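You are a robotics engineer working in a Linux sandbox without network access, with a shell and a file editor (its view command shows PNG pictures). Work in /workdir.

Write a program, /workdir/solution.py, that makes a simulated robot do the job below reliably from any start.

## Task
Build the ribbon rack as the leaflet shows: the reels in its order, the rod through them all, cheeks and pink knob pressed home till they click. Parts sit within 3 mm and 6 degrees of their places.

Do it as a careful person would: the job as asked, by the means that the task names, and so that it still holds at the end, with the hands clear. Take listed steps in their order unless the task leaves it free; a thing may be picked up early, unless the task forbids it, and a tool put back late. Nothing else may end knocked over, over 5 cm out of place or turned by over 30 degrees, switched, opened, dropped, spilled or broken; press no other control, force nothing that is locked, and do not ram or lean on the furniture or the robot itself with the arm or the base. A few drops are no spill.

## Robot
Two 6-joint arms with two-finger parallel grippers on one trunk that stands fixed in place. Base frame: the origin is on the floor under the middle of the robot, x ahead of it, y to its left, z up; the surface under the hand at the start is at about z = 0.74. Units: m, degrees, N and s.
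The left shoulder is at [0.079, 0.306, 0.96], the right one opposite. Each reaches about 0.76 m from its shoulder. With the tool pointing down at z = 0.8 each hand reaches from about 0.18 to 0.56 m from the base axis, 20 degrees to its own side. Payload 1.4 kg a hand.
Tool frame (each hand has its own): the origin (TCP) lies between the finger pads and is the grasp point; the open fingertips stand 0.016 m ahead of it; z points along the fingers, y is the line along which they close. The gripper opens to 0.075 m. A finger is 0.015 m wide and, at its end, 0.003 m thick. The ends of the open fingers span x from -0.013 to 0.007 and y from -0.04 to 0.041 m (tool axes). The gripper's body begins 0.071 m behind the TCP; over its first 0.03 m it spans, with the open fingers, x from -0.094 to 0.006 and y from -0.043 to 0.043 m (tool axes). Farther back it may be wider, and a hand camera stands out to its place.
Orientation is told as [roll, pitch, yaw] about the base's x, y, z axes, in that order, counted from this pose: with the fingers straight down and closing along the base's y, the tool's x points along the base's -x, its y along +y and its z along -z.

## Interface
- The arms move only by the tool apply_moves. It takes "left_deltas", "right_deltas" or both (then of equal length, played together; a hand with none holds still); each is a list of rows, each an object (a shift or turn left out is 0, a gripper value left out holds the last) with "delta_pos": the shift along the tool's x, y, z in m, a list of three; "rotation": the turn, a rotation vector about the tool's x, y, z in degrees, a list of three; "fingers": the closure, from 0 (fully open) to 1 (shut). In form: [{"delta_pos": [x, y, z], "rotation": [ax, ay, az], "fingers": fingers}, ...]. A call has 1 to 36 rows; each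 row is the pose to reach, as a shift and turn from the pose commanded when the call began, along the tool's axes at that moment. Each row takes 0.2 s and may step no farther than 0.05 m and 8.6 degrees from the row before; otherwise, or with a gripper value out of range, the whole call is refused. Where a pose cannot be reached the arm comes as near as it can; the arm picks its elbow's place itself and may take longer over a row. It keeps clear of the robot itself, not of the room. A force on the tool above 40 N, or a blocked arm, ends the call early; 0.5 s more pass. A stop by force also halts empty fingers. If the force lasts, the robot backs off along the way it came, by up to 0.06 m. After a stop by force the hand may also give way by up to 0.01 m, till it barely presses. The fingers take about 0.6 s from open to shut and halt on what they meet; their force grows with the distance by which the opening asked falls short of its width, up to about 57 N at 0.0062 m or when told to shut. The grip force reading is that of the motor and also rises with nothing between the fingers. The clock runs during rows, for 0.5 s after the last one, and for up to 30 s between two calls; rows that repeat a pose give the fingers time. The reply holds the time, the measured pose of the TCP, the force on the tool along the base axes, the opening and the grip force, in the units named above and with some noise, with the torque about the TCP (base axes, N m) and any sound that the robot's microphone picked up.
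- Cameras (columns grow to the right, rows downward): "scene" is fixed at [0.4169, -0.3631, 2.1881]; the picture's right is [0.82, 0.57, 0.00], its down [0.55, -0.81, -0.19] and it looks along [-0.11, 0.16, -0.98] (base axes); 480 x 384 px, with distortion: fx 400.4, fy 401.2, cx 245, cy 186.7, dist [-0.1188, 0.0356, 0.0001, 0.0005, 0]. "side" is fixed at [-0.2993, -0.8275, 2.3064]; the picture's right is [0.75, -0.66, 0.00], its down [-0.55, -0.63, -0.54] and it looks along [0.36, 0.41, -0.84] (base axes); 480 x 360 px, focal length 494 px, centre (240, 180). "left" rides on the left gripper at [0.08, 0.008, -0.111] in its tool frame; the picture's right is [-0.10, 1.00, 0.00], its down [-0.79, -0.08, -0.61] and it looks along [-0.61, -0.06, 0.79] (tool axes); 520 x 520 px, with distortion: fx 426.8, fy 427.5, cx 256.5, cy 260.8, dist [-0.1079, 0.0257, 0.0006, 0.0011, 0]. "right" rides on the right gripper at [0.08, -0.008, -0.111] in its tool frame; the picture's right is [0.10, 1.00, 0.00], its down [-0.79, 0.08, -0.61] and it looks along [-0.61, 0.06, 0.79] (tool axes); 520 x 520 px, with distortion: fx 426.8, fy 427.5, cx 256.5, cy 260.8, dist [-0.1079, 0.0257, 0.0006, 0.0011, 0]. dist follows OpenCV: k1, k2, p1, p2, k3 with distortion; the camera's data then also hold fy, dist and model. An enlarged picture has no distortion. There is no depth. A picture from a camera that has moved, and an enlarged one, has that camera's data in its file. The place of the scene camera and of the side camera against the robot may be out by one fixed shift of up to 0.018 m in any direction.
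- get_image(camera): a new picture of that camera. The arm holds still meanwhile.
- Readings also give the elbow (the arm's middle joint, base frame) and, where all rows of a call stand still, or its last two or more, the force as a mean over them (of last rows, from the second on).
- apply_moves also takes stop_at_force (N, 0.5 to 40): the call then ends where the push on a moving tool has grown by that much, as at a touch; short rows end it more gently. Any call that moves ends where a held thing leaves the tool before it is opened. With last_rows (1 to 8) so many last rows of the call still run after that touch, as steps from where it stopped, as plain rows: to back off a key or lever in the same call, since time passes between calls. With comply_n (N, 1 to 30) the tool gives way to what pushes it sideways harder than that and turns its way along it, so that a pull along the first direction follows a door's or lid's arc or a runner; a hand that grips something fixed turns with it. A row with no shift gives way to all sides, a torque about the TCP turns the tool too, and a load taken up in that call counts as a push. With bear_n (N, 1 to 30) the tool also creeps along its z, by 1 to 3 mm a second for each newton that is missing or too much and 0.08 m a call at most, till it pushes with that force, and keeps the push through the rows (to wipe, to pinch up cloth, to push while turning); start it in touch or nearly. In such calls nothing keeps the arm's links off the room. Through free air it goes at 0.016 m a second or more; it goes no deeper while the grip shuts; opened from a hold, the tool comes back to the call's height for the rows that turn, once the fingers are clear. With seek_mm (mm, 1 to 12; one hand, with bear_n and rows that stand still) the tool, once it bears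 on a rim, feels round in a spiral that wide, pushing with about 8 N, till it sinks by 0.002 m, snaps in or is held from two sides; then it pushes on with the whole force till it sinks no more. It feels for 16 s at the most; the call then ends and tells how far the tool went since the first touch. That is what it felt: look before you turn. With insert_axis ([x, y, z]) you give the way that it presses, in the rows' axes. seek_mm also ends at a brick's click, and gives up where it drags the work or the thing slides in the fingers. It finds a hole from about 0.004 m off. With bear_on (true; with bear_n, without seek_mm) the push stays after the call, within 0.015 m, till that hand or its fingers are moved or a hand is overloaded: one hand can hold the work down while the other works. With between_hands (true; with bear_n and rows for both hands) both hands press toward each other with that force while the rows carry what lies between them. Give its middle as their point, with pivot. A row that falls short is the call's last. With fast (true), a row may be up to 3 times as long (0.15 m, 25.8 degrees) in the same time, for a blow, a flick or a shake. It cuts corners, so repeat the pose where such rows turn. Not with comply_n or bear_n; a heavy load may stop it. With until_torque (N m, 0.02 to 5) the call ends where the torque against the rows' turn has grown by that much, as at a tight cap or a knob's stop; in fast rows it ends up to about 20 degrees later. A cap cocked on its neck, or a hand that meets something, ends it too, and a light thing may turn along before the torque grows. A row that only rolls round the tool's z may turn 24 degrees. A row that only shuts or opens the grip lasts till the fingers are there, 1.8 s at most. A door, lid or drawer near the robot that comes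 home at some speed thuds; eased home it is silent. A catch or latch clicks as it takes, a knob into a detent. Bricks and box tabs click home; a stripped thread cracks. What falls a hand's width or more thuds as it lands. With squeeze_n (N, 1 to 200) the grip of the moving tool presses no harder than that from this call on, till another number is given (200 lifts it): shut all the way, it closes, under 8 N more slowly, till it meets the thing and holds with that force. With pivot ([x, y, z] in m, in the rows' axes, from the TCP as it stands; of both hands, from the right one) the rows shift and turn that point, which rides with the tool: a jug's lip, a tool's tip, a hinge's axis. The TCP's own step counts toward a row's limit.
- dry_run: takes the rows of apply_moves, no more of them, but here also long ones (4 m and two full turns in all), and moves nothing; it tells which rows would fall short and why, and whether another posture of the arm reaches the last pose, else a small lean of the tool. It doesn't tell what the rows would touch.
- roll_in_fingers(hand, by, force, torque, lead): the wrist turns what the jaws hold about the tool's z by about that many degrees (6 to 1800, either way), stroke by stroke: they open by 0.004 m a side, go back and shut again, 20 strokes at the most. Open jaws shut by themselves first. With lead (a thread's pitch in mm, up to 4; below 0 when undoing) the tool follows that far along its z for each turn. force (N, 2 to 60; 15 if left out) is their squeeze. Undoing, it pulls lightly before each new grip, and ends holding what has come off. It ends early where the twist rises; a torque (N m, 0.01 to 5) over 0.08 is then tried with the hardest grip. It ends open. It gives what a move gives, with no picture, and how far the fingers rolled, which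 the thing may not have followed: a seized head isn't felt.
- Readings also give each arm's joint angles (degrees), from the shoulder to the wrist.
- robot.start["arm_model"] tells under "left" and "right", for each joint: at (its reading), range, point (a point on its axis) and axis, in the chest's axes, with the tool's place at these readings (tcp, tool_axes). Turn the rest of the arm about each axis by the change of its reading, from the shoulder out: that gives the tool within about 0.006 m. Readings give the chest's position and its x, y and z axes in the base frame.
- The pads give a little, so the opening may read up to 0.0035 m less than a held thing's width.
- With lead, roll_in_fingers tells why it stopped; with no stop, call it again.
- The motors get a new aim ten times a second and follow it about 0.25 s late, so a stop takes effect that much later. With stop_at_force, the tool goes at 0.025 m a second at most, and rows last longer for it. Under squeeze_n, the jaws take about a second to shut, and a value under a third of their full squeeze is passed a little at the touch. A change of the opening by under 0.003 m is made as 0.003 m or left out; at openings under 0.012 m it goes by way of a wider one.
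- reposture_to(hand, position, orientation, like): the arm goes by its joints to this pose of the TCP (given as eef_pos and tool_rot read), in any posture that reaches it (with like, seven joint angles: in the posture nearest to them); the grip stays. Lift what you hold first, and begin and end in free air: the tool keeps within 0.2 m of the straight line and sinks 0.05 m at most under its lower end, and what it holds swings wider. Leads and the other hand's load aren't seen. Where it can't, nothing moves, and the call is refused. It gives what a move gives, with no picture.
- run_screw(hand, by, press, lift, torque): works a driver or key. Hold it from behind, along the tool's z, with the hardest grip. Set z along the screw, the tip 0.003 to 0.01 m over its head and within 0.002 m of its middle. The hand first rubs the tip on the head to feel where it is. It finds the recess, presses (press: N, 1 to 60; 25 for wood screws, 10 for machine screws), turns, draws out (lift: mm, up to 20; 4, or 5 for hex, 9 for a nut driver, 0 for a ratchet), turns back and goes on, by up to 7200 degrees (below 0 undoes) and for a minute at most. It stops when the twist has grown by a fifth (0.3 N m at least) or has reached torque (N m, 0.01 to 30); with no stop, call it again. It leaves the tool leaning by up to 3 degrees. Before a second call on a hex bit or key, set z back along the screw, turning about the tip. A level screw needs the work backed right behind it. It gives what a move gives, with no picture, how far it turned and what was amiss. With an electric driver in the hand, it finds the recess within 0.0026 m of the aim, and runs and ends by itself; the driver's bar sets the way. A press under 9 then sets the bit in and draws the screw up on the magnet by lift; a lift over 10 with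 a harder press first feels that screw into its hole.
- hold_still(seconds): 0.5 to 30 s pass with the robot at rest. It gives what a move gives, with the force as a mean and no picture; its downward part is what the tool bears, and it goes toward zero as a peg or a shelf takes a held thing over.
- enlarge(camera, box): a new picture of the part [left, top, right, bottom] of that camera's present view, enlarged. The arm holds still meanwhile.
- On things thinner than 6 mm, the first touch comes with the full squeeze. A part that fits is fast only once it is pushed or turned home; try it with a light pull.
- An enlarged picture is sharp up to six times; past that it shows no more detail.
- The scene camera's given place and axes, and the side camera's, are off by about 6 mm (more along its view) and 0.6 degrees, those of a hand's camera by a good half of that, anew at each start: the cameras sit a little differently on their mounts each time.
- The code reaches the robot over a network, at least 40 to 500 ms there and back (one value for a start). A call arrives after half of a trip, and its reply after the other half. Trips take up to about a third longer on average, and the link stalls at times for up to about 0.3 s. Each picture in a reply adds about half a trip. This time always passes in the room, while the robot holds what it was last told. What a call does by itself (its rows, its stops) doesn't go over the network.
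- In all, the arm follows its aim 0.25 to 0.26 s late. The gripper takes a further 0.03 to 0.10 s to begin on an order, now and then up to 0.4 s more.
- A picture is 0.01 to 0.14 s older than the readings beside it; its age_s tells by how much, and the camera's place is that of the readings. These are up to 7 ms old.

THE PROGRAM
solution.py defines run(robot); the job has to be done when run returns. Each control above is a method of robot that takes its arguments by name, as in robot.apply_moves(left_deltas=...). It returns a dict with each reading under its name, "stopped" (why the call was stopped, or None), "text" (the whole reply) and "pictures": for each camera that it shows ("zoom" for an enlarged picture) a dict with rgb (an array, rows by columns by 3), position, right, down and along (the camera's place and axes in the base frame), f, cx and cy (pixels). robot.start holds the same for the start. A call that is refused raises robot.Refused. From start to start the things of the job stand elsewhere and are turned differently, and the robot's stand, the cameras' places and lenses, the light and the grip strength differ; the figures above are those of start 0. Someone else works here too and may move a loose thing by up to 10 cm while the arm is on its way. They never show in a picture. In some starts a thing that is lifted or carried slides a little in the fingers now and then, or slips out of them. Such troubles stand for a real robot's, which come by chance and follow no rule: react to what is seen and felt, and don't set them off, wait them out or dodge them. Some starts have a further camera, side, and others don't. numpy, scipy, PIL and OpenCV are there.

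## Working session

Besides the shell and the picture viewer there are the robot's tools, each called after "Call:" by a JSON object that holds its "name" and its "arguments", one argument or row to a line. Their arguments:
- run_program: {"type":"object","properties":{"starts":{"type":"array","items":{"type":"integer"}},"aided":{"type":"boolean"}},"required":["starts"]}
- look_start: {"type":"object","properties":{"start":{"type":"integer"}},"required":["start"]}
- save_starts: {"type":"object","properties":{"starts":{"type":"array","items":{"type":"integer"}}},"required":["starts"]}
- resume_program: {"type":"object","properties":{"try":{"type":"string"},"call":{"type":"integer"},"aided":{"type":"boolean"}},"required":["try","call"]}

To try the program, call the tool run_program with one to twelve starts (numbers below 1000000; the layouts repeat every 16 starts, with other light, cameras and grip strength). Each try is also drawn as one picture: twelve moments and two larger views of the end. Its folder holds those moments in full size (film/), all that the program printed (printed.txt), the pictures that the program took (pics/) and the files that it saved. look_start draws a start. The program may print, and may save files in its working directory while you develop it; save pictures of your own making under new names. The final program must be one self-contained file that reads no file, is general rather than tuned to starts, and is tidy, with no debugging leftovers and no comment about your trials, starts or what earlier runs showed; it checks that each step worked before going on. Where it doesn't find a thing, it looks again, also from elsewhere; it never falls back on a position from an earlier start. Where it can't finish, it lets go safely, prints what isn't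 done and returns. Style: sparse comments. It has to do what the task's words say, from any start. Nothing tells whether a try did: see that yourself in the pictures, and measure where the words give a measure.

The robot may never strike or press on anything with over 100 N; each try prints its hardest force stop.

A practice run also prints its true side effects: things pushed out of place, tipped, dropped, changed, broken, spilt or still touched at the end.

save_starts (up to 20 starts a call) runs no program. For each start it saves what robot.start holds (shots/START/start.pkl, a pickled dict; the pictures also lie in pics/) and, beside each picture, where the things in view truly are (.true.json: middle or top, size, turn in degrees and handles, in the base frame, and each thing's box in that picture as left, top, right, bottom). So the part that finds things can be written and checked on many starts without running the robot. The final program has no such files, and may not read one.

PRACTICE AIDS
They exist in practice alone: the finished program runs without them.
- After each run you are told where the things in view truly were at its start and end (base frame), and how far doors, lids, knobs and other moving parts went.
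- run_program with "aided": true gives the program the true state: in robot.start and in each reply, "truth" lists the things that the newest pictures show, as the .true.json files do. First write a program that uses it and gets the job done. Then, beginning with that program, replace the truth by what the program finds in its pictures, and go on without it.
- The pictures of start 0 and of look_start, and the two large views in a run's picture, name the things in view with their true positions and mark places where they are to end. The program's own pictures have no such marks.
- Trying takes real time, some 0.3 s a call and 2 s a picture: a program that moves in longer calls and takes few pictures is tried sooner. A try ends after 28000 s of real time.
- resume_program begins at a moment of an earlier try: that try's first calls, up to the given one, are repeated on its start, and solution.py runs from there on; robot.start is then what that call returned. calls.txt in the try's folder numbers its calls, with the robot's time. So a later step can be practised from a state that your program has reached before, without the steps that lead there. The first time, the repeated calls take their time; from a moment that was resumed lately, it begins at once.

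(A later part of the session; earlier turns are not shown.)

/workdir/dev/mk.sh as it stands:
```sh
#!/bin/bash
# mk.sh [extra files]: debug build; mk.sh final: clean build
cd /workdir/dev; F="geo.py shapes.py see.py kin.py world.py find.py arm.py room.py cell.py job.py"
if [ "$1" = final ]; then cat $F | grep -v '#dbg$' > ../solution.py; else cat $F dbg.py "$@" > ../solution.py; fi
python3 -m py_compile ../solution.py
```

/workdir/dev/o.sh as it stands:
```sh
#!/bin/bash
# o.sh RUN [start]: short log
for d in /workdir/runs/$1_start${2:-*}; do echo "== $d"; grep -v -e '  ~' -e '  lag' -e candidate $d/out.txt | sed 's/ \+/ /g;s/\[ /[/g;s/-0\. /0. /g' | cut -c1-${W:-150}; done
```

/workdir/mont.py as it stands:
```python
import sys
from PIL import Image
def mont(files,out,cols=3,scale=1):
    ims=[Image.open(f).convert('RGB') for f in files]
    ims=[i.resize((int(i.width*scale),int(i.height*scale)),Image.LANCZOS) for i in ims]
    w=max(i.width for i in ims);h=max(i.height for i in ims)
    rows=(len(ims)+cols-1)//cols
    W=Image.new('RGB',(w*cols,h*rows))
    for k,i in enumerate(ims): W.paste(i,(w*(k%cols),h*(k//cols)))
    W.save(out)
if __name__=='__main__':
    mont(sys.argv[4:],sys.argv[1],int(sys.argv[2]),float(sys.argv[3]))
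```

```bash
cd /workdir/dev; ./mk.sh; for s in 49 51; do W=140 ./o.sh 032 $s | awk '/DROP/{f=1} f' | head -70; done
```

```text
[17] DROP right cheek [454.3 324.8 856.5]
[19] SETBACK the right cheek has left the fingers
[33] close 55 [587.5 286.8 762.1] [-4. 0. 9.2]
[35] seek right cheek [360. 360.] 25 [574. 303.6 761.4] [-0.8 -10. -0.5]
[37] close 26 [590.4 288.4 763.3] [-4.3 0.4 9. ]
[39] seek right cheek [600. 360.] 27 [572.8 303.2 761.5] [-0.8 -9.9 -1.1]
[41] close 28 [586.6 285.5 764.8] [-4.3 1.5 8.9]
[43] seek right cheek [360. 120.] 12 [498.1 184.7 763.9] [3.2 9.4 0.8]
[44] seek right cheek [600. 120.] 38 [588. 285.6 762.9] [-2.8 -1.6 9.5]
[46] close 33 [590.3 287.9 763.1] [-4.1 -0.6 9.1]
[48] seek right cheek [360. 600.] -5 [319.3 529.6 772.8] [2.2 9.6 1.9]
[49] seek right cheek [600. 600.] 21 [565.9 304.7 763.2] [1.6 9.9 0.6]
[51] close 22 [578.5 303.6 763.3] [-2.4 -9.7 -0.7]
[51] found table [577.8 303.7 761.9] [-2.1 -9.8 -0.2]
[51] station 201 12.0 inf -> 12.0 inf 26.5 [436.3 73.9] -19 [436.3 73.9] -19
[51] route right cheek inf 17.3 left yaw -12 lean 35 slope 1 9.8 False
[56] reach [-2.1 -1.2 0. 0.3 -0.3 0. ]
[57] grasped right cheek 9.5 [-3.1 -0.6 -1. 0.1 -0.5 0.1]
[58] lay right cheek 14.0 [351.4 176.8 761.7] [3.2 -9.5 0. ] yaw 19 lean -20 slope -0
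[66] laid right cheek [-0.1 3. 15.5 1.2 0. 0. ]
[66] route right cheek 12.0 11.5 right yaw 18 lean 40 slope -0 9.8 False
[70] ! ["right hand out of reach, approached as far as the arm can: row 3 (row 3: the arm would meet the robot's body; short by 0.007 m and 
[71] SETBACK a pose was out of reach
[80] station 87 11.1 inf -> 6.7 inf 29.3 [443.9 77.9] -19 [393.9 52.9] -30
[80] handle left 4.0 yaw -19 lean 15 slope -0
[85] reach [-2.2 -0.7 -1.7 0.2 -0.7 0. ]
[86] grasped base 2.7 [-3.3 -0.1 -3.3 0.2 -0.8 -0.2]
[91] drawn [7.4 2.8 0.1 0. 0. 0.6]
[91] route right cheek 7.0 7.0 right yaw 18 lean 40 slope -0 9.8 True
[93] ! ["right hand out of reach, approached as far as the arm can: row 27 (row 27: the arm would meet the robot's body; short by 0.008 m an
[94] SETBACK a pose was out of reach
[103] station 76 7.1 inf -> 7.1 inf 29.1 [404.8 54.4] -29 [404.8 54.4] -29
[103] route right cheek 7.1 7.1 right yaw 18 lean 40 slope -0 9.8 True
[104] ! ["right hand out of reach, approached as far as the arm can: row 27 (row 27: the arm would meet the robot's body; short by 0.006 m a
[105] SETBACK a pose was out of reach
[114] station 131 13.0 inf -> 7.0 inf 26.8 [494.7 53.6] -28 [419.7 28.6] -30
[114] handle left 4.1 yaw -28 lean 20 slope -0
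[119] reach [-0.6 -1.9 -1.2 0. 0. 0.1]
[120] grasped base 2.7 [-2. -0.4 -2.8 0. -0.1 0. ]
[125] drawn [7.7 5.5 0. 0. 0. 0.3]
[125] route right cheek 7.3 7.3 right yaw 18 lean 40 slope -0 9.8 True
[127] ! ["right hand out of reach, approached as far as the arm can: row 27 (row 27: the arm would meet the robot's body; short by 0.004 m a
[132] reach [-0.4 1.3 0. -0.2 -0.2 0.1]
[133] grasped right cheek 9.5 [-2.1 1.2 -0.8 -0.3 -0.1 0.3]
[143] hover [0. 4.1 1.2 0.4 -0.4 0. ]
[144] corner [-9.8 -1.9 1.1]
[145] ! ["right hand out of reach, approached as far as the arm can: row 11 (row 11: the arm would meet the robot's body; short by 0.003 m a
[146] SETBACK a pose was out of reach
[167] hover [1.3 2.9 0.2 -0.2 -7.2 0.4]
[171] hover [-3.5 1.3 -1.2 -0.5 -0.4 0.3]
[172] corner [-7.1 1.1 -2. ]
[173] corner [5.4 0.1 -5.6]
[174] corner [1.1 1. -10.9]
[176] fed [-0.5 0.7 2.6 -0.2 -0.6 0.3]
[177] press 8 29.9 [-2.7 -1.1 -1. ]
[178] press 11 44.7 [-2.5 0.3 0.3]
[179] press 14 57.1 [-3. 0. -0.9]
[180] ! ['heard: snap']
[180] press 17 68.9 [-3.5 0.4 -2.3]
[185] left [-0.1 0.7 1.2 0. 0. -0.1]
[185] route left cheek 0.0 0.0 left yaw -10 lean 15 slope 0 9.8 True
[192] reach [-1.9 -1.4 -0.5 -0.1 -0.1 0.3]
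[193] grasped left cheek 9.5 [-3.1 -0.2 -2.2 -0.5 -0.3 0.4]
[195] DROP left cheek [476.4 133.8 867.7]
[197] SETBACK the left cheek has left the fingers
[212] close 97 [173.4 -80.6 767.1] [-7. -6.7 -2.5]
[214] seek left cheek [360. 120.] 14 [466.1 146.9 763.7] [-4.8 -8.7 -0.2]
[215] seek left cheek [600. 120.] 14 [468.9 146.7 763.8] [-5.1 -8.6 -0.6]
[216] seek left cheek [360. 360.] 7 [460. 149.8 763.9] [-5.6 -8.3 -0.2]
[217] seek left cheek [600. 360.] 7 [630.5 61.2 804.6] [-9.9 0.6 -1.2]
[59] DROP left cheek [553.1 391.9 870.6]
[61] SETBACK the left cheek has left the fingers
[75] close 44 [697. 207. 799.6] [-9.2 -2.3 3.3]
[77] seek left cheek [600. 360.] 28 [572.3 403.5 787.5] [-2.1 9.7 1.4]
[79] close 18 [575.7 402.1 787.2] [-1.7 9.8 0.8]
[81] seek left cheek [360. 360.] 84 [273.7 360. 746. ] [0. 0. -10.]
[83] close 101 [270.6 335.4 746. ] [0. 0. -10.]
[85] seek left cheek [600. 600.] 67 [272.6 362.8 747.1] [-0.5 0.1 -10. ]
[87] close 94 [270.6 336.1 746. ] [0. 0. -10.]
[89] seek left cheek [600. 120.] 34 [340.1 65.7 767. ] [10. 0.2 -0.5]
[91] close 51 [274.5 -7.2 748. ] [0. -0.6 -10. ]
[93] seek left cheek [360. 600.] 75 [272.9 310.6 746. ] [0. 0. -10.]
[95] close 95 [254.8 325.2 746. ] [0. 0. -10.]
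[97] seek left cheek [360. 120.] 36 [335.9 -54. 773.7] [10. -0.5 -0.8]
[99] close 30 [335.8 -51.4 765.7] [9.9 0.2 -1.1]
[101] seek left cheek [600. -120.] 16 [328.8 -101.6 767.3] [-9. -3.1 3.1]
[103] close 48 [254.2 -54.5 746.1] [0. 0.1 -10. ]
[105] seek left cheek [360. -120.] 37 [333.3 -22.5 765.2] [10. -0.3 -0.3]
[107] close 34 [330.9 -45.5 765.4] [-9.3 -0.1 -3.6]
[109] seek left cheek [600. -360.] 10 [558.6 -579.9 746. ] [0. 0. 10.]
[110] seek left cheek [360. -360.] 11 [340.4 -311.6 765.6] [-9.8 0.5 -1.8]
[111] seek left cheek [600. -600.] 0 [706.4 -607.5 851.4] [-7.9 0.5 6.1]
[112] seek left cheek [360. -600.] -5 [305.7 -556.2 761.2] [-1.2 -8.2 5.6]
[113] seek left cheek [600. 360.] 68 [226.7 36.2 750.9] [-1.4 -1.5 -9.8]
[116] close 2 [228.8 37.4 758.2] [6.8 0.8 -7.2]
[118] seek left cheek [360. 360.] 68 [580.7 262.3 771.6] [-0.2 -1.2 -9.9]
[120] close 29 [583.3 277.6 787.3] [-0.3 -10. -0.6]
[122] seek left cheek [600. 600.] 129 [266.7 -113.8 757.6] [-2.2 -6.1 -7.6]
[124] close 103 [205.2 -71.1 752.2] [-1. -1.6 -9.8]
[126] seek left cheek [600. 120.] 82 [617.6 219.8 754.3] [0. 0. 10.]
[128] close 34 [622.9 229.2 773.4] [2.8 9. 3.3]
[130] seek left cheek [360. 600.] 128 [-157.2 87.3 756. ] [-4.9 -1.9 -8.5]
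[131] ! ["left hand out of reach, approached as far as the arm can: row 26 (row 26: the arm would meet the robot's body; short by 0.004 m an
[132] SETBACK a pose was out of reach
[143] close 47 [697.7 195.9 793.2] [9. -1.4 -4.2]
[145] seek left cheek [600. 360.] 10 [283.1 313.1 745.7] [0. 0. 10.]
[146] seek left cheek [360. 360.] 81 [279.1 374.5 745.8] [0. 0. -10.]
[148] close 99 [270.4 334.9 745.7] [0. 0. -10.]
[150] seek left cheek [600. 600.] 63 [272.7 362.2 745.7] [0. 0. -10.]
[152] close 92 [270.6 336.6 745.7] [0. 0. -10.]
[154] seek left cheek [600. 120.] 28 [335.4 58.3 766.1] [10. 0. -0.6]
[156] close 51 [269.2 -12.4 745.7] [0. 0. -10.]
[158] seek left cheek [360. 600.] 75 [271.4 356.9 745.7] [0. 0. -10.]
[160] close 98 [270. 329.9 745.9] [-0.1 0. -10. ]
[162] seek left cheek [360. 120.] 33 [329.5 -34.9 765.7] [-9.4 -0.3 -3.3]
[164] close 31 [329.5 -30.9 768.1] [-9.3 0.4 -3.6]
[166] seek left cheek [600. -120.] 14 [323.6 -74.6 766. ] [-9.2 -2. -3.5]
[167] seek left cheek [360. -120.] 39 [330.3 -57.1 765. ] [10. -0.5 -0.7]
[169] close 33 [330. -47.5 765. ] [-9.3 0.1 -3.7]
[171] seek left cheek [600. -360.] 10 [553.8 -581.5 745.7] [0. 0. -10.]
[172] seek left cheek [360. -360.] 11 [340.7 -287.9 770.9] [-9.8 0.9 -2. ]
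[173] seek left cheek [600. -600.] 0 [390.8 -304.5 772.3] [0.4 -8.6 5. ]
[174] seek left cheek [360. -600.] -3 [319.1 -566. 761.1] [-0.4 -8.2 5.6]
[175] seek left cheek [600. 360.] 63 [254.8 11.7 752.8] [-1.4 -2.4 -9.6]
[178] close 14 [-745.8 -131.5 748.2] [1.2 -0.1 9.9]
[181] seek left cheek [360. 360.] 65 [582.3 268. 768. ] [0. 0. 10.]
[183] close 28 [583.9 277.7 787. ] [0.1 -10. -0.6]
[185] seek left cheek [600. 600.] 127 [265.9 -113. 756.4] [-2.1 -5.5 -8.1]
[187] close 102 [207.8 -74.9 751.5] [-0.9 -1.5 -9.8]
[189] seek left cheek [600. 120.] 85 [618.7 223.3 763.7] [-0.5 -3.4 -9.4]
[191] close 34 [620.9 227.6 773. ] [3.5 8.7 3.5]
[193] seek left cheek [360. 600.] 129 [-154.5 88.5 757.7] [-4.4 -3.9 -8.1]
[194] ! ["left hand out of reach, approached as far as the arm can: row 26 (row 26: the arm would meet the robot's body; short by 0.008 m an
[195] ! ['the left forearm leant on something, up to 12 N']
[195] SETBACK a pose was out of reach
[206] close 49 [707.2 195.3 798.4] [-8.6 -0.5 5.1]
[208] seek left cheek [600. 360.] 10 [264.2 340.7 745.4] [0.1 -0.1 -10. ]
[209] seek left cheek [360. 360.] 80 [279.3 374.4 745.2] [0. 0. -10.]
[211] close 98 [264.6 365.8 745.2] [0. 0. -10.]
[213] seek left cheek [600. 600.] 61 [273.2 354.7 745.3] [0. 0. -10.]
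```

```bash
cd /workdir/runs/032_start51; python3 ../../mont.py /tmp/m.png 2 0.8 clue_075.jpg clue_077.jpg clue_079.jpg clue_081.jpg clue_083.jpg clue_113.jpg clue_120.jpg clue_122.jpg; ls | head -30; grep -n "~" out.txt | sed -n 1,5p; awk '/^\[7[5-9]\]|^\[8[0-3]\]/' out.txt | cut -c1-200
```

```text
calls.txt
clue_075.jpg
clue_077.jpg
clue_079.jpg
clue_081.jpg
clue_083.jpg
clue_085.jpg
clue_087.jpg
clue_089.jpg
clue_091.jpg
clue_093.jpg
clue_095.jpg
clue_097.jpg
clue_099.jpg
clue_1006.jpg
clue_1008.jpg
clue_1009.jpg
clue_101.jpg
clue_1011.jpg
clue_1013.jpg
clue_1015.jpg
clue_1017.jpg
clue_1019.jpg
clue_1021.jpg
clue_1023.jpg
clue_1025.jpg
clue_1027.jpg
clue_1029.jpg
clue_103.jpg
clue_1030.jpg
2:[2]       ~scene: base=0.88 moved [-5.   2.3 18.6 -0.1 -0.4  2.1] 0.1s
3:[3]       ~scene: base=0.88 moved [ 0.9 -0.3 -1.2 -0.1  0.2 -0.1] 0.1s
5:[4]       ~scene: frame board=0.96 right cheek=1.00 left cheek=0.87 rod=0.96 moved [ 2.6  0.2 -5.7 -0.8  0.2  0.7] 0.1s
6:[5]       ~scene: frame board=0.91 right cheek=0.88 left cheek=0.90 rod=0.98 knob=0.99 moved [-1.  -0.4  1.4  0.3 -0.3  0. ] 0.2s
8:[6]       ~scene: reel board=0.96 blue reel=1.00 purple reel=0.85 moved [ 0.5  8.5 -1.7  0.1  0.   2.3] 0.2s
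[75]       ~left: frame board=0.79 knob=0.99 moved [-0.6 -0.6 -0.3 -0.   0.2 -0.2] 0.3s
[75]   close 44 [697.  207.  799.6] [-9.2 -2.3  3.3]
[75]       ~left: left cheek=0.47 moved [-0.  -3.6 -0.2  2.7  0.9  0. ] 0.0s
[75]       ~left: left cheek=0.12 moved [-0.4  0.6  0.1  0.  -0.  -0. ] 0.0s
[77] seek left cheek [600. 360.] 28 [572.3 403.5 787.5] [-2.1  9.7  1.4]
[78]      lag left [-5.3  0.4  4.5 -2.8 -2.9 -2.1] [ 2.5  0.2  0.6 -2.6  0.1  1.3]
[79]       ~left: frame board=0.68 moved [ 0.4 -0.3 -0.4 -0.  -0.1 -0. ] 0.3s
[79]   close 18 [575.7 402.1 787.2] [-1.7  9.8  0.8]
[79]       ~left: left cheek=0.17 moved [ 0.8  0.1 -0.4  0.   0.  -0.1] 0.1s
[79]       ~left: left cheek=0.59 moved [ 2.5 -1.3 -2.5 -1.8 -3.1 -0.8] 0.0s
[81] seek left cheek [360. 360.] 84 [273.7 360.  746. ] [  0.  -0. -10.]
[82]      lag left [-1.6  3.9 -1.   2.8 -4.7 -1.9] [ 1.9 -1.1  2.4 -1.3  0.   3.7]
[83]       ~left: frame board=0.85 rod=0.97 moved [-3.   2.1 -3.2  0.1  0.4  0.1] 0.2s
[83]   close 101 [270.6 335.4 746. ] [  0.  -0. -10.]
[83]       ~left:  moved [-0. -0. -0.  0.  0.  0.] 0.0s
[83]       ~left: left cheek=0.00 moved [-0.  0. -0.  0.  0.  0.] 0.1s
```

View /tmp/m.png

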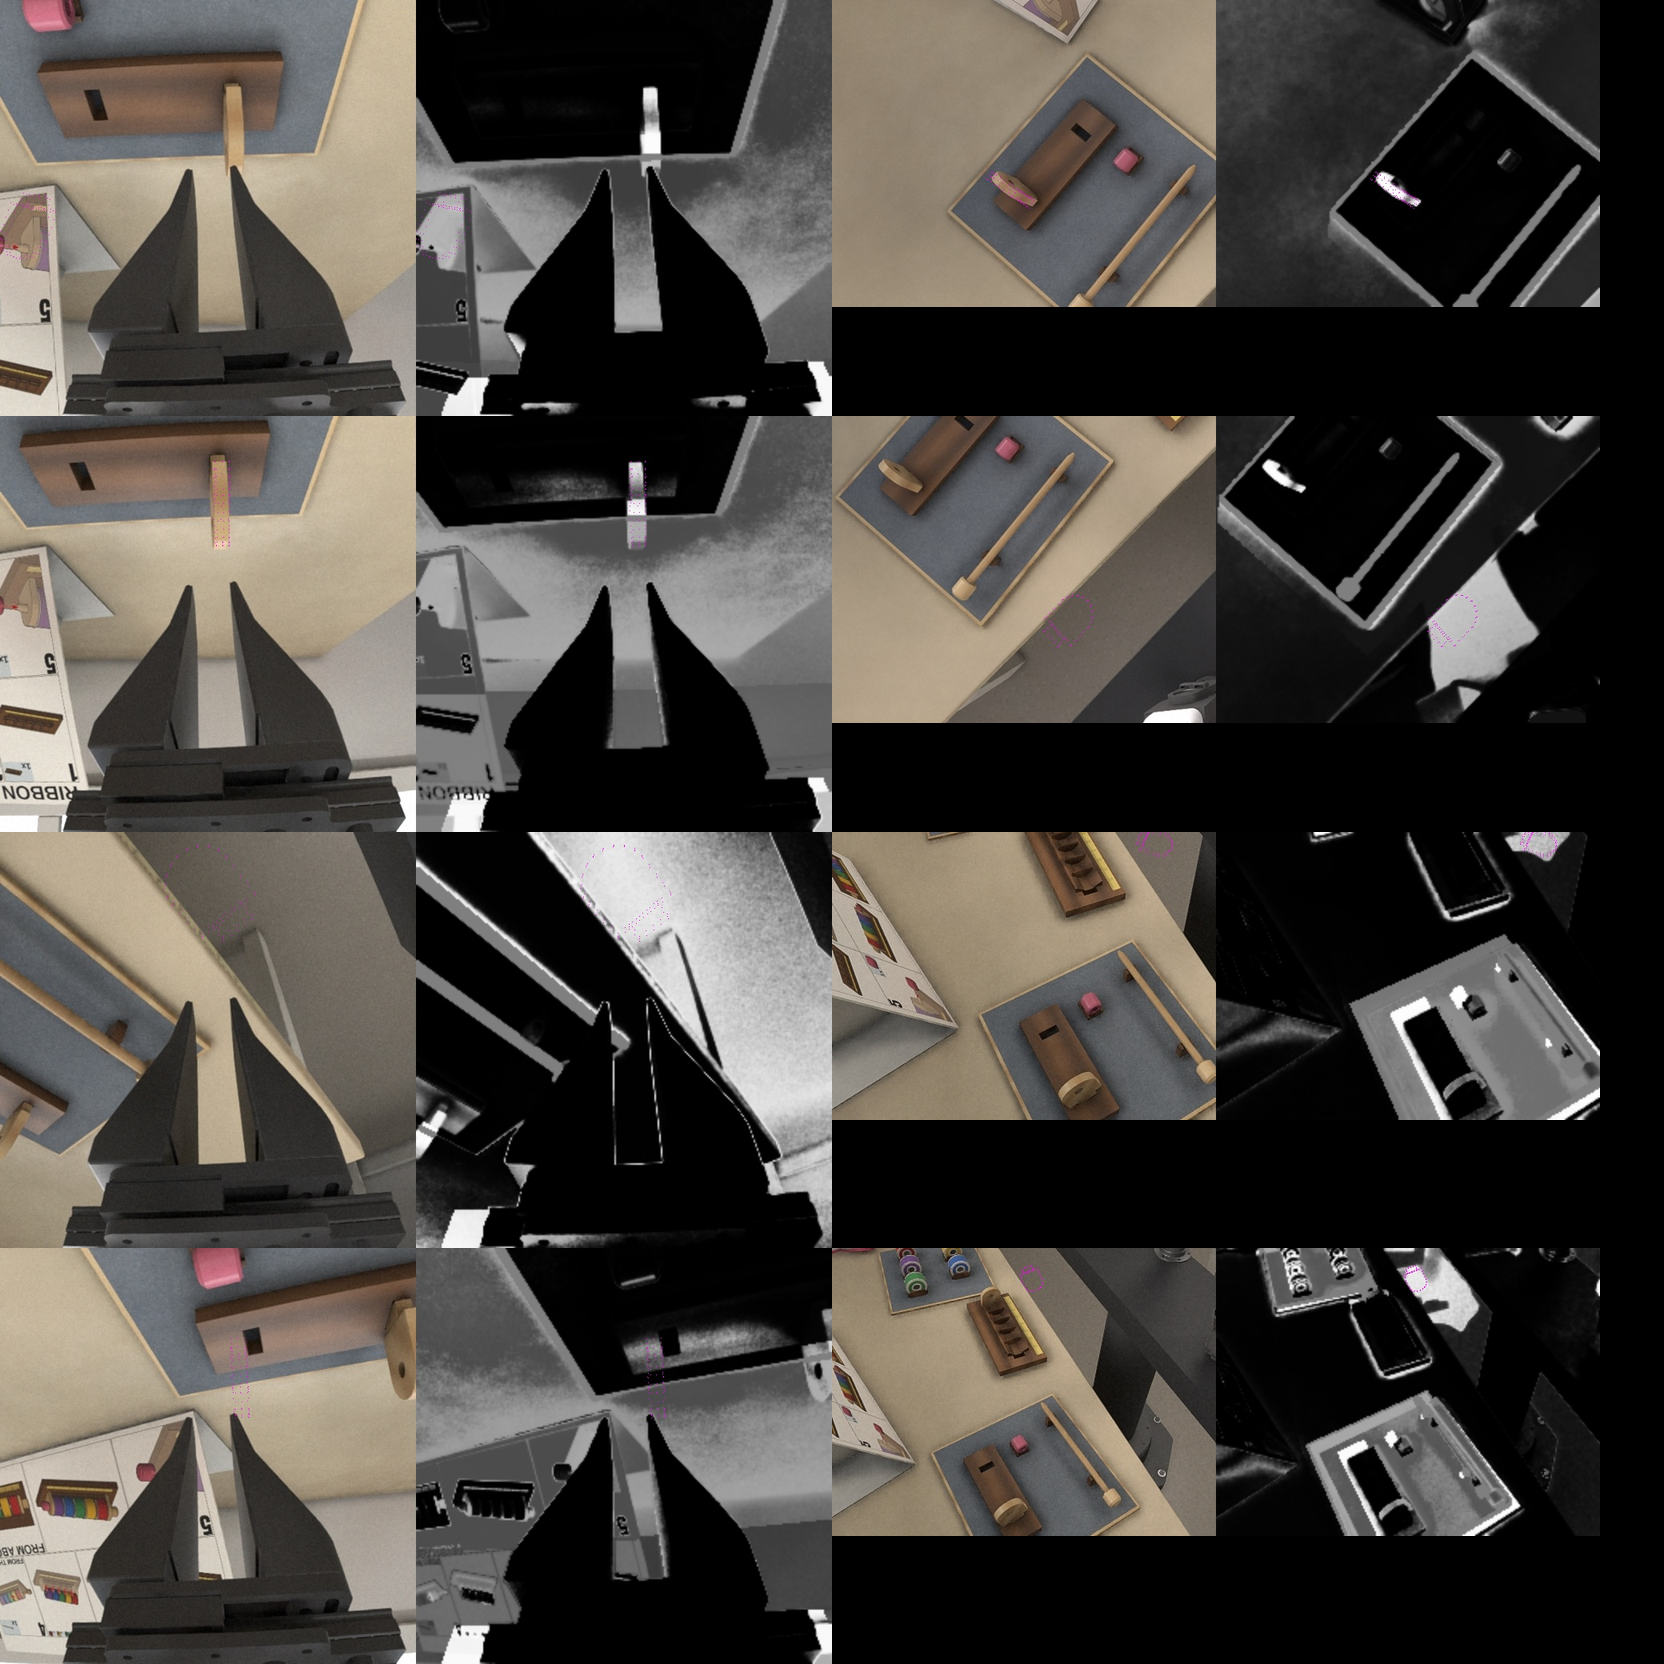

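```bash
cd /workdir/runs; for d in 02[5-9]_* 03[01]_*; do [ -f $d/out.txt ] && grep -H -e SETBACK $d/out.txt; done | cut -c1-150; echo; grep -l "left the\|slip" */out.txt | tr '\n' ' '; echo; grep -h "  !" 03[01]_*/out.txt | sed 's/^\[[0-9]*\]//' | sed 's/[0-9.]\+/N/g' | sort | uniq -c | sort -rn | head -20 | cut -c1-200
```

```text
025_start1/out.txt:[115] SETBACK the left cheek does not enter its slot
025_start4/out.txt:[195] SETBACK the base is not where it was
025_start4/out.txt:[253] SETBACK a pose was out of reach
029_start18/out.txt:[227] SETBACK the rod is not where it was
029_start18/out.txt:[246] SETBACK the rod is not where it was
029_start18/out.txt:[265] SETBACK the rod is not where it was
029_start18/out.txt:[292] SETBACK the rod is not where it was
029_start21/out.txt:[220] SETBACK the base is not where it was
029_start21/out.txt:[231] SETBACK the rod cannot be set in its place in this grip
029_start21/out.txt:[248] SETBACK the rod is not where it was
029_start21/out.txt:[298] SETBACK the rod is not where it was
029_start21/out.txt:[330] SETBACK the rod is not where it was
029_start22/out.txt:[219] SETBACK the rod is not where it was
029_start22/out.txt:[328] SETBACK the base is not where it was
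029_start22/out.txt:[471] SETBACK the knob is not where it was
029_start22/out.txt:[485] SETBACK the knob is not where it was
029_start22/out.txt:[499] SETBACK the knob is not where it was
029_start26/out.txt:[233] SETBACK the rod is not where it was
029_start26/out.txt:[271] SETBACK the rod is not where it was
029_start26/out.txt:[299] SETBACK the rod is not where it was
029_start26/out.txt:[432] SETBACK the rod is nowhere to be seen
029_start26/out.txt:[456] SETBACK the rod is not where it was
029_start28/out.txt:[214] SETBACK the rod is not where it was
029_start28/out.txt:[347] SETBACK the rod is nowhere to be seen
029_start28/out.txt:[480] SETBACK the rod is nowhere to be seen
029_start28/out.txt:[612] SETBACK the rod is nowhere to be seen
029_start28/out.txt:[742] SETBACK the rod is nowhere to be seen
029_start29/out.txt:[203] SETBACK a pose was out of reach
029_start29/out.txt:[238] SETBACK the base is not where it was
029_start29/out.txt:[318] SETBACK the knob is not where it was
029_start29/out.txt:[332] SETBACK the knob is not where it was
029_start29/out.txt:[346] SETBACK the knob is not where it was
030_start32/out.txt:[30] SETBACK the right cheek cannot be set in its place in this grip
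030_start37/out.txt:[53] SETBACK the right cheek is not where it was
030_start37/out.txt:[81] SETBACK the base is not where it was
030_start37/out.txt:[95] SETBACK the base is nowhere to be seen
030_start37/out.txt:[109] SETBACK the base is nowhere to be seen
030_start37/out.txt:[121] SETBACK the base is nowhere to be seen
031_start3/out.txt:[192] SETBACK the rod cannot be set in its place in this grip
031_start35/out.txt:[29] SETBACK the right cheek cannot be set in its place in this grip
031_start39/out.txt:[283] SETBACK the knob is not where it was

015_start13/out.txt 021_start1/out.txt 021_start3/out.txt 032_start48/out.txt 032_start49/out.txt 032_start50/out.txt 032_start51/out.txt 032_start55/out.txt 032_start56/out.txt 032_start57/out.txt 032_start58/out.txt 
     64    ! ['heard: snap']
```

```bash
cd /workdir/dev; for s in 55 57 58; do W=140 ./o.sh 032 $s | awk '/DROP/{f=1} f' | grep -v -e hover -e corner -e press -e " led" | head -45; done
```

```text
[35] DROP right cheek [447.5 70.7 865.8]
[37] SETBACK the right cheek has left the fingers
[51] close 105 [413.3 31.1 752.1] [0. 0. 10.]
[51] found table [410.8 32.2 751.5] [-0.1 0. 10. ]
[51] station 168 12.5 22.6 -> 12.5 22.6 20.7 [443.6 -121.4] 12 [443.6 -121.4] 12
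[51] route right cheek inf 45.2 left yaw 57 lean 0 slope -1 48.0 False
[56] reach [2.7 -0.1 -0.8 0.1 0.2 0. ]
[57] grasped right cheek 47.1 [2.8 -0.8 -2.5 0.2 0.2 0. ]
[58] lay right cheek 36.9 [403.7 161.5 752.1] [0. 0. 10.] yaw 36 lean -0 slope -0
[66] laid right cheek [0.1 0. 1.3 0. 0.3 0. ]
[66] route right cheek inf 29.3 right yaw 37 lean 35 slope 0 48.0 False
[72] reach [-0.9 1.6 -1.2 0.1 0.2 -0.1]
[73] grasped right cheek 46.7 [-2.2 1.5 -2.4 -0.1 0.1 -0.1]
[74] lay right cheek 10.7 [369.4 -364.6 790.5] [2.4 9.7 0. ] yaw 76 lean -55 slope 0
[78] ! ['the right forearm leant on something, up to 5 N']
[79] ! ['the right forearm leant on something, up to 6 N']
[80] ! ['the right forearm leant on something, up to 4 N']
[82] laid right cheek [3.1 1. 0. 0. 0. 0.2]
[82] route right cheek 0.0 0.0 right yaw -14 lean 15 slope 0 9.8 True
[87] reach [1.1 -0.6 0.8 0. -0.2 -0.1]
[88] grasped right cheek 9.5 [1. -0.9 0.5 0.1 -0.1 -0.1]
[103] fed [1.7 -4.2 12.2 -0.7 -0.5 -0.1]
[112] fed [0.2 -0.7 1.6 0.8 0.3 0. ]
[117] ! ['heard: snap']
[122] left [0.3 0.3 0.2 -0.1 0. 0.1]
[122] route left cheek 0.4 0.4 left yaw 4 lean 21 slope 0 9.8 True
[128] reach [-0.7 -0.3 0.6 0.2 -0.2 -0.1]
[129] grasped left cheek 9.5 [-1.8 -0.4 -0.9 -0.1 -0.4 0.2]
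[144] fed [-0.2 -0.4 1.9 0.4 -0.1 -0.3]
[148] ! ['heard: snap']
[153] left [0.1 0. 0.4 0.5 0. 0.6]
[153] station 172 20.9 0.0 -> 20.9 0.0 0.0 [442.1 -121.7] 12 [442.1 -121.7] 12
[153] route red reel 2.2 2.2 right yaw 89 lean -5 slope 0 51 True
[159] reach [1.5 -1.1 -1.7 0.1 0. 0.1]
[160] grasped red reel 50.9 [1.1 1.5 -1. -0.3 0.1 0.1]
[168] fed [0.1 1.1 -0.6 0.4 0. -0.1]
[172] left [0.1 0.8 0.6 0.1 0. 0.1]
[172] route yellow reel 0.9 0.9 right yaw -91 lean -0 slope -0 51 True
[178] reach [-1.7 -0.5 0. -0.1 0.1 0.2]
[179] grasped yellow reel 50.9 [-2.1 -0.2 -1.1 -0.2 -0.3 0.2]
[181] DROP yellow reel [463.8 -339.8 851.5]
[183] SETBACK the yellow reel has left the fingers
[197] close -2 [385.1 -345.7 763.7] [-0.6 0.2 -10. ]
[199] seek yellow reel [360. -360.] 8 [128.7 -413.5 765.8] [-4.6 -3.4 -8.2]
[200] seek yellow reel [600. -360.] 0 [557.5 -709. 753.9] [0. 0. 10.]
[134] DROP yellow reel [401.8 -407. 849.6]
[136] SETBACK the yellow reel has left the fingers
[150] close -26 [423.1 -400.5 773.8] [-1.2 9.8 -1.3]
[152] seek yellow reel [360. -360.] -18 [421.2 -400.6 773.9] [2.2 -9.6 1.6]
[153] seek yellow reel [360. -600.] 3 [311.1 -272.2 752.8] [0. 0. 10.]
[154] seek yellow reel [600. -360.] 0 [371.9 -449.7 770.4] [-2. -3. -9.3]
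[155] seek yellow reel [600. -600.] 0 [379.1 -355.4 761.1] [0. 0. -10.]
[156] seek yellow reel [360. -120.] 0 [224.3 134.2 752.9] [0. 0. -10.]
[157] seek yellow reel [600. -120.] 0 [673.8 -320.4 896.3] [-5.8 7.2 -3.9]
[158] seek yellow reel [360. 120.] 0 [32.1 131.7 752.9] [0. 0. 10.]
[159] seek yellow reel [600. 120.] 0 [421.3 339.8 752.9] [0. 0. -10.]
[160] seek yellow reel [360. 360.] 0 [299.2 759.9 752.8] [0. 0. 10.]
[161] seek yellow reel [600. 360.] 0 [264. 411.3 752.9] [0. 0. -10.]
[162] seek yellow reel [360. 600.] 6 [114.6 743.8 767.6] [-4.9 7.6 -4.4]
[163] seek yellow reel [600. 600.] 0 [320. 716.6 752.8] [0. 0. -10.]
[164] seek yellow reel [360. -360.] -5 [402.2 -384.6 775.8] [-2. 9.1 3.8]
[165] seek yellow reel [360. -600.] -12 [401.3 -383.8 775.7] [-1.1 9.2 3.8]
[166] seek yellow reel [600. -360.] -6 [408.3 -381.6 775.7] [-1.5 9.2 3.6]
[167] seek yellow reel [600. -600.] -6 [406.4 -384.9 775.8] [-3.9 8.3 4.1]
[168] seek yellow reel [360. -120.] 5 [418.6 -395.2 774.6] [8.4 5. -2. ]
[169] seek yellow reel [600. -120.] 0 [309.5 7.1 753. ] [0. 0.1 -10. ]
[170] seek yellow reel [360. 120.] 0 [272.1 522.1 752.8] [0. 0. -10.]
[171] seek yellow reel [600. 120.] 0 [250.8 244.6 752.8] [0. 0. -10.]
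[172] seek yellow reel [360. 360.] 0 [113.6 668.6 752.8] [0. 0. -10.]
[173] seek yellow reel [600. 360.] 0 [357.4 622.2 752.8] [0. 0. 10.]
[174] seek yellow reel [360. 600.] 0 [227.8 1046.1 752.8] [0. 0. 10.]
[175] seek yellow reel [600. 600.] 0 [152.6 720.7 752.8] [0. 0. -10.]
[177] seek yellow reel [360. -360.] 0 [176.5 -453.1 752.8] [0. 0. 10.]
[179] seek yellow reel [360. -600.] 10 [236.9 -553.7 753.4] [0. -0.3 -10. ]
[181] seek yellow reel [600. -360.] 0 [699.8 -249.4 908. ] [-7.9 0. 6.1]
[183] seek yellow reel [600. -600.] 0 [408.3 -491.9 761.1] [0. 0. -10.]
[185] seek yellow reel [360. -120.] 0 [350.7 -276.9 752.8] [0. 0. -10.]
[187] seek yellow reel [600. -120.] 0 [740.8 -313.9 967.9] [8.3 -0.4 -5.6]
[190] seek yellow reel [360. 120.] 0 [274.1 302.8 752.8] [0. 0. -10.]
[192] seek yellow reel [600. 120.] 0 [410. 153.8 761.1] [0. 0. 10.]
[194] seek yellow reel [360. 360.] 0 [192.7 448.8 752.8] [0. 0. 10.]
[196] seek yellow reel [600. 360.] 0 [388.8 350. 752.8] [0. 0. -10.]
[198] seek yellow reel [360. 600.] 0 [292.4 467.6 752.8] [0. 0. -10.]
[200] seek yellow reel [600. 600.] 0 [429.4 463.2 752.8] [0. 0. -10.]
[200] SETBACK the yellow reel is nowhere to be seen
[211] close -24 [423.7 -399.5 773.6] [-1.8 9.8 -1.2]
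[213] seek yellow reel [360. -360.] -19 [413.9 -402.5 774.6] [4.3 -8.8 2.2]
[214] seek yellow reel [360. -600.] 9 [277.5 -616.4 759.8] [1.1 -2.8 -9.5]
[215] seek yellow reel [600. -360.] 0 [397.8 -467.9 770.4] [-0.2 -0.4 -10. ]
[216] seek yellow reel [600. -600.] 0 [389.6 -347.8 765.3] [1.7 0.5 -9.8]
[32] DROP right cheek [541.1 161. 867.9]
[34] SETBACK the right cheek has left the fingers
[48] close 37 [570.8 154.6 772.6] [-1.5 -9.9 0. ]
[48] found table [564.2 154.6 770.9] [-1.9 -9.8 0.1]
[48] station 178 13.2 inf -> 12.1 27.5 27.5 [454.8 -5.7] -31 [404.8 -55.7] -5
[48] handle right 2.1 yaw -31 lean 10 slope 0
[54] reach [-0.8 1.8 -0.6 -0.5 -0.1 0.1]
[55] grasped base 2.6 [-1.3 1.1 -2.6 -0.3 -0.1 0.1]
[60] drawn [0. 3.4 0. 0. 0. -0.6]
[60] route right cheek inf 34.7 left yaw -11 lean 25 slope -1 9.8 False
[66] reach [1.4 -3.3 0.4 0.2 -0.1 0.5]
[69] reach [1.5 -2.1 0.7 0.3 0.1 0.1]
[70] grasped right cheek 8.9 [0.7 -1.9 -0.3 0.1 0.1 0.1]
[71] lay right cheek 32.6 [468.2 277.6 770.8] [2.8 -9.6 0. ] yaw 16 lean 20 slope -0
[79] laid right cheek [0.1 2.5 -1.7 -0.8 0. 0.1]
[79] route right cheek inf 34.4 left yaw 15 lean 15 slope 0 9.8 False
[84] reach [-0.9 0.5 0.1 -0.1 0. 0.2]
[85] grasped right cheek 8.9 [-1.8 -0.2 -1.3 0. -0.1 0.2]
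[86] lay right cheek 32.4 [485.5 376.1 767.3] [-1.9 -9.8 0. ] yaw -11 lean 15 slope 0
[94] laid right cheek [0. 3. -2.1 1.1 0. 0.1]
[94] route right cheek inf 34.0 left yaw -10 lean 15 slope 0 9.8 False
[99] reach [0.6 1. -0.6 0. 0.1 -0.2]
[100] grasped right cheek 8.9 [-0.8 1. -1.9 -0.1 -0.3 -0.1]
[101] lay right cheek 32.1 [485.5 376.1 766.7] [-1.9 -9.8 0. ] yaw -11 lean 15 slope 0
[109] laid right cheek [0.2 3.3 -0.6 -0.2 0. 0.2]
[109] route right cheek inf 34.0 left yaw -11 lean 15 slope 0 9.8 False
[114] reach [-0.3 1.8 -0.7 -0.2 -0.1 -0.1]
[115] grasped right cheek 8.9 [-2.4 -0.2 -1.8 -0.1 -0.2 0.2]
[116] lay right cheek 32.1 [485.5 376.1 766.3] [-1.9 -9.8 0. ] yaw -11 lean 15 slope 0
[124] laid right cheek [-0.1 3.5 2.4 -0.3 0. 0.3]
[124] route right cheek inf 34.0 left yaw -11 lean 15 slope 0 9.8 False
[129] reach [-0.9 1.5 -1.1 0. 0. 0.1]
[130] grasped right cheek 8.9 [-2.2 1.7 -2.4 -0.1 -0.3 0.1]
[131] SETBACK no grip on the right cheek suits its place
[141] lay right cheek 33.3 [493.7 331.7 766. ] [8.9 -4.6 0. ] yaw 62 lean 15 slope 0
[149] laid right cheek [0.1 7. -0.7 2.1 0. 0.2]
[149] route right cheek inf 23.3 left yaw 65 lean 35 slope 0 9.8 False
[154] reach [-1.4 0.4 0.6 -0.1 -0.1 -0.2]
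[155] grasped right cheek 8.6 [-2.8 -0.9 -0.3 0.3 -0.3 -0.1]
[156] lay right cheek 21.1 [525.3 -22.9 758.2] [-9.8 -2. 0. ] yaw -78 lean 35 slope -0
[165] laid right cheek [0.2 -1. -3.2 -1.3 0. 0. ]
[165] route right cheek 15.3 12.9 right yaw -80 lean -35 slope 0 9.8 False
[171] reach [1.6 -2.2 1.9 0.3 -0.2 0. ]
[172] grasped right cheek 9.2 [0.2 -0.8 -1.1 0.1 0.1 0.3]
[173] lay right cheek 7.2 [369.4 -185.9 776.7] [-4. -9.2 0. ] yaw -24 lean 55 slope 0
```

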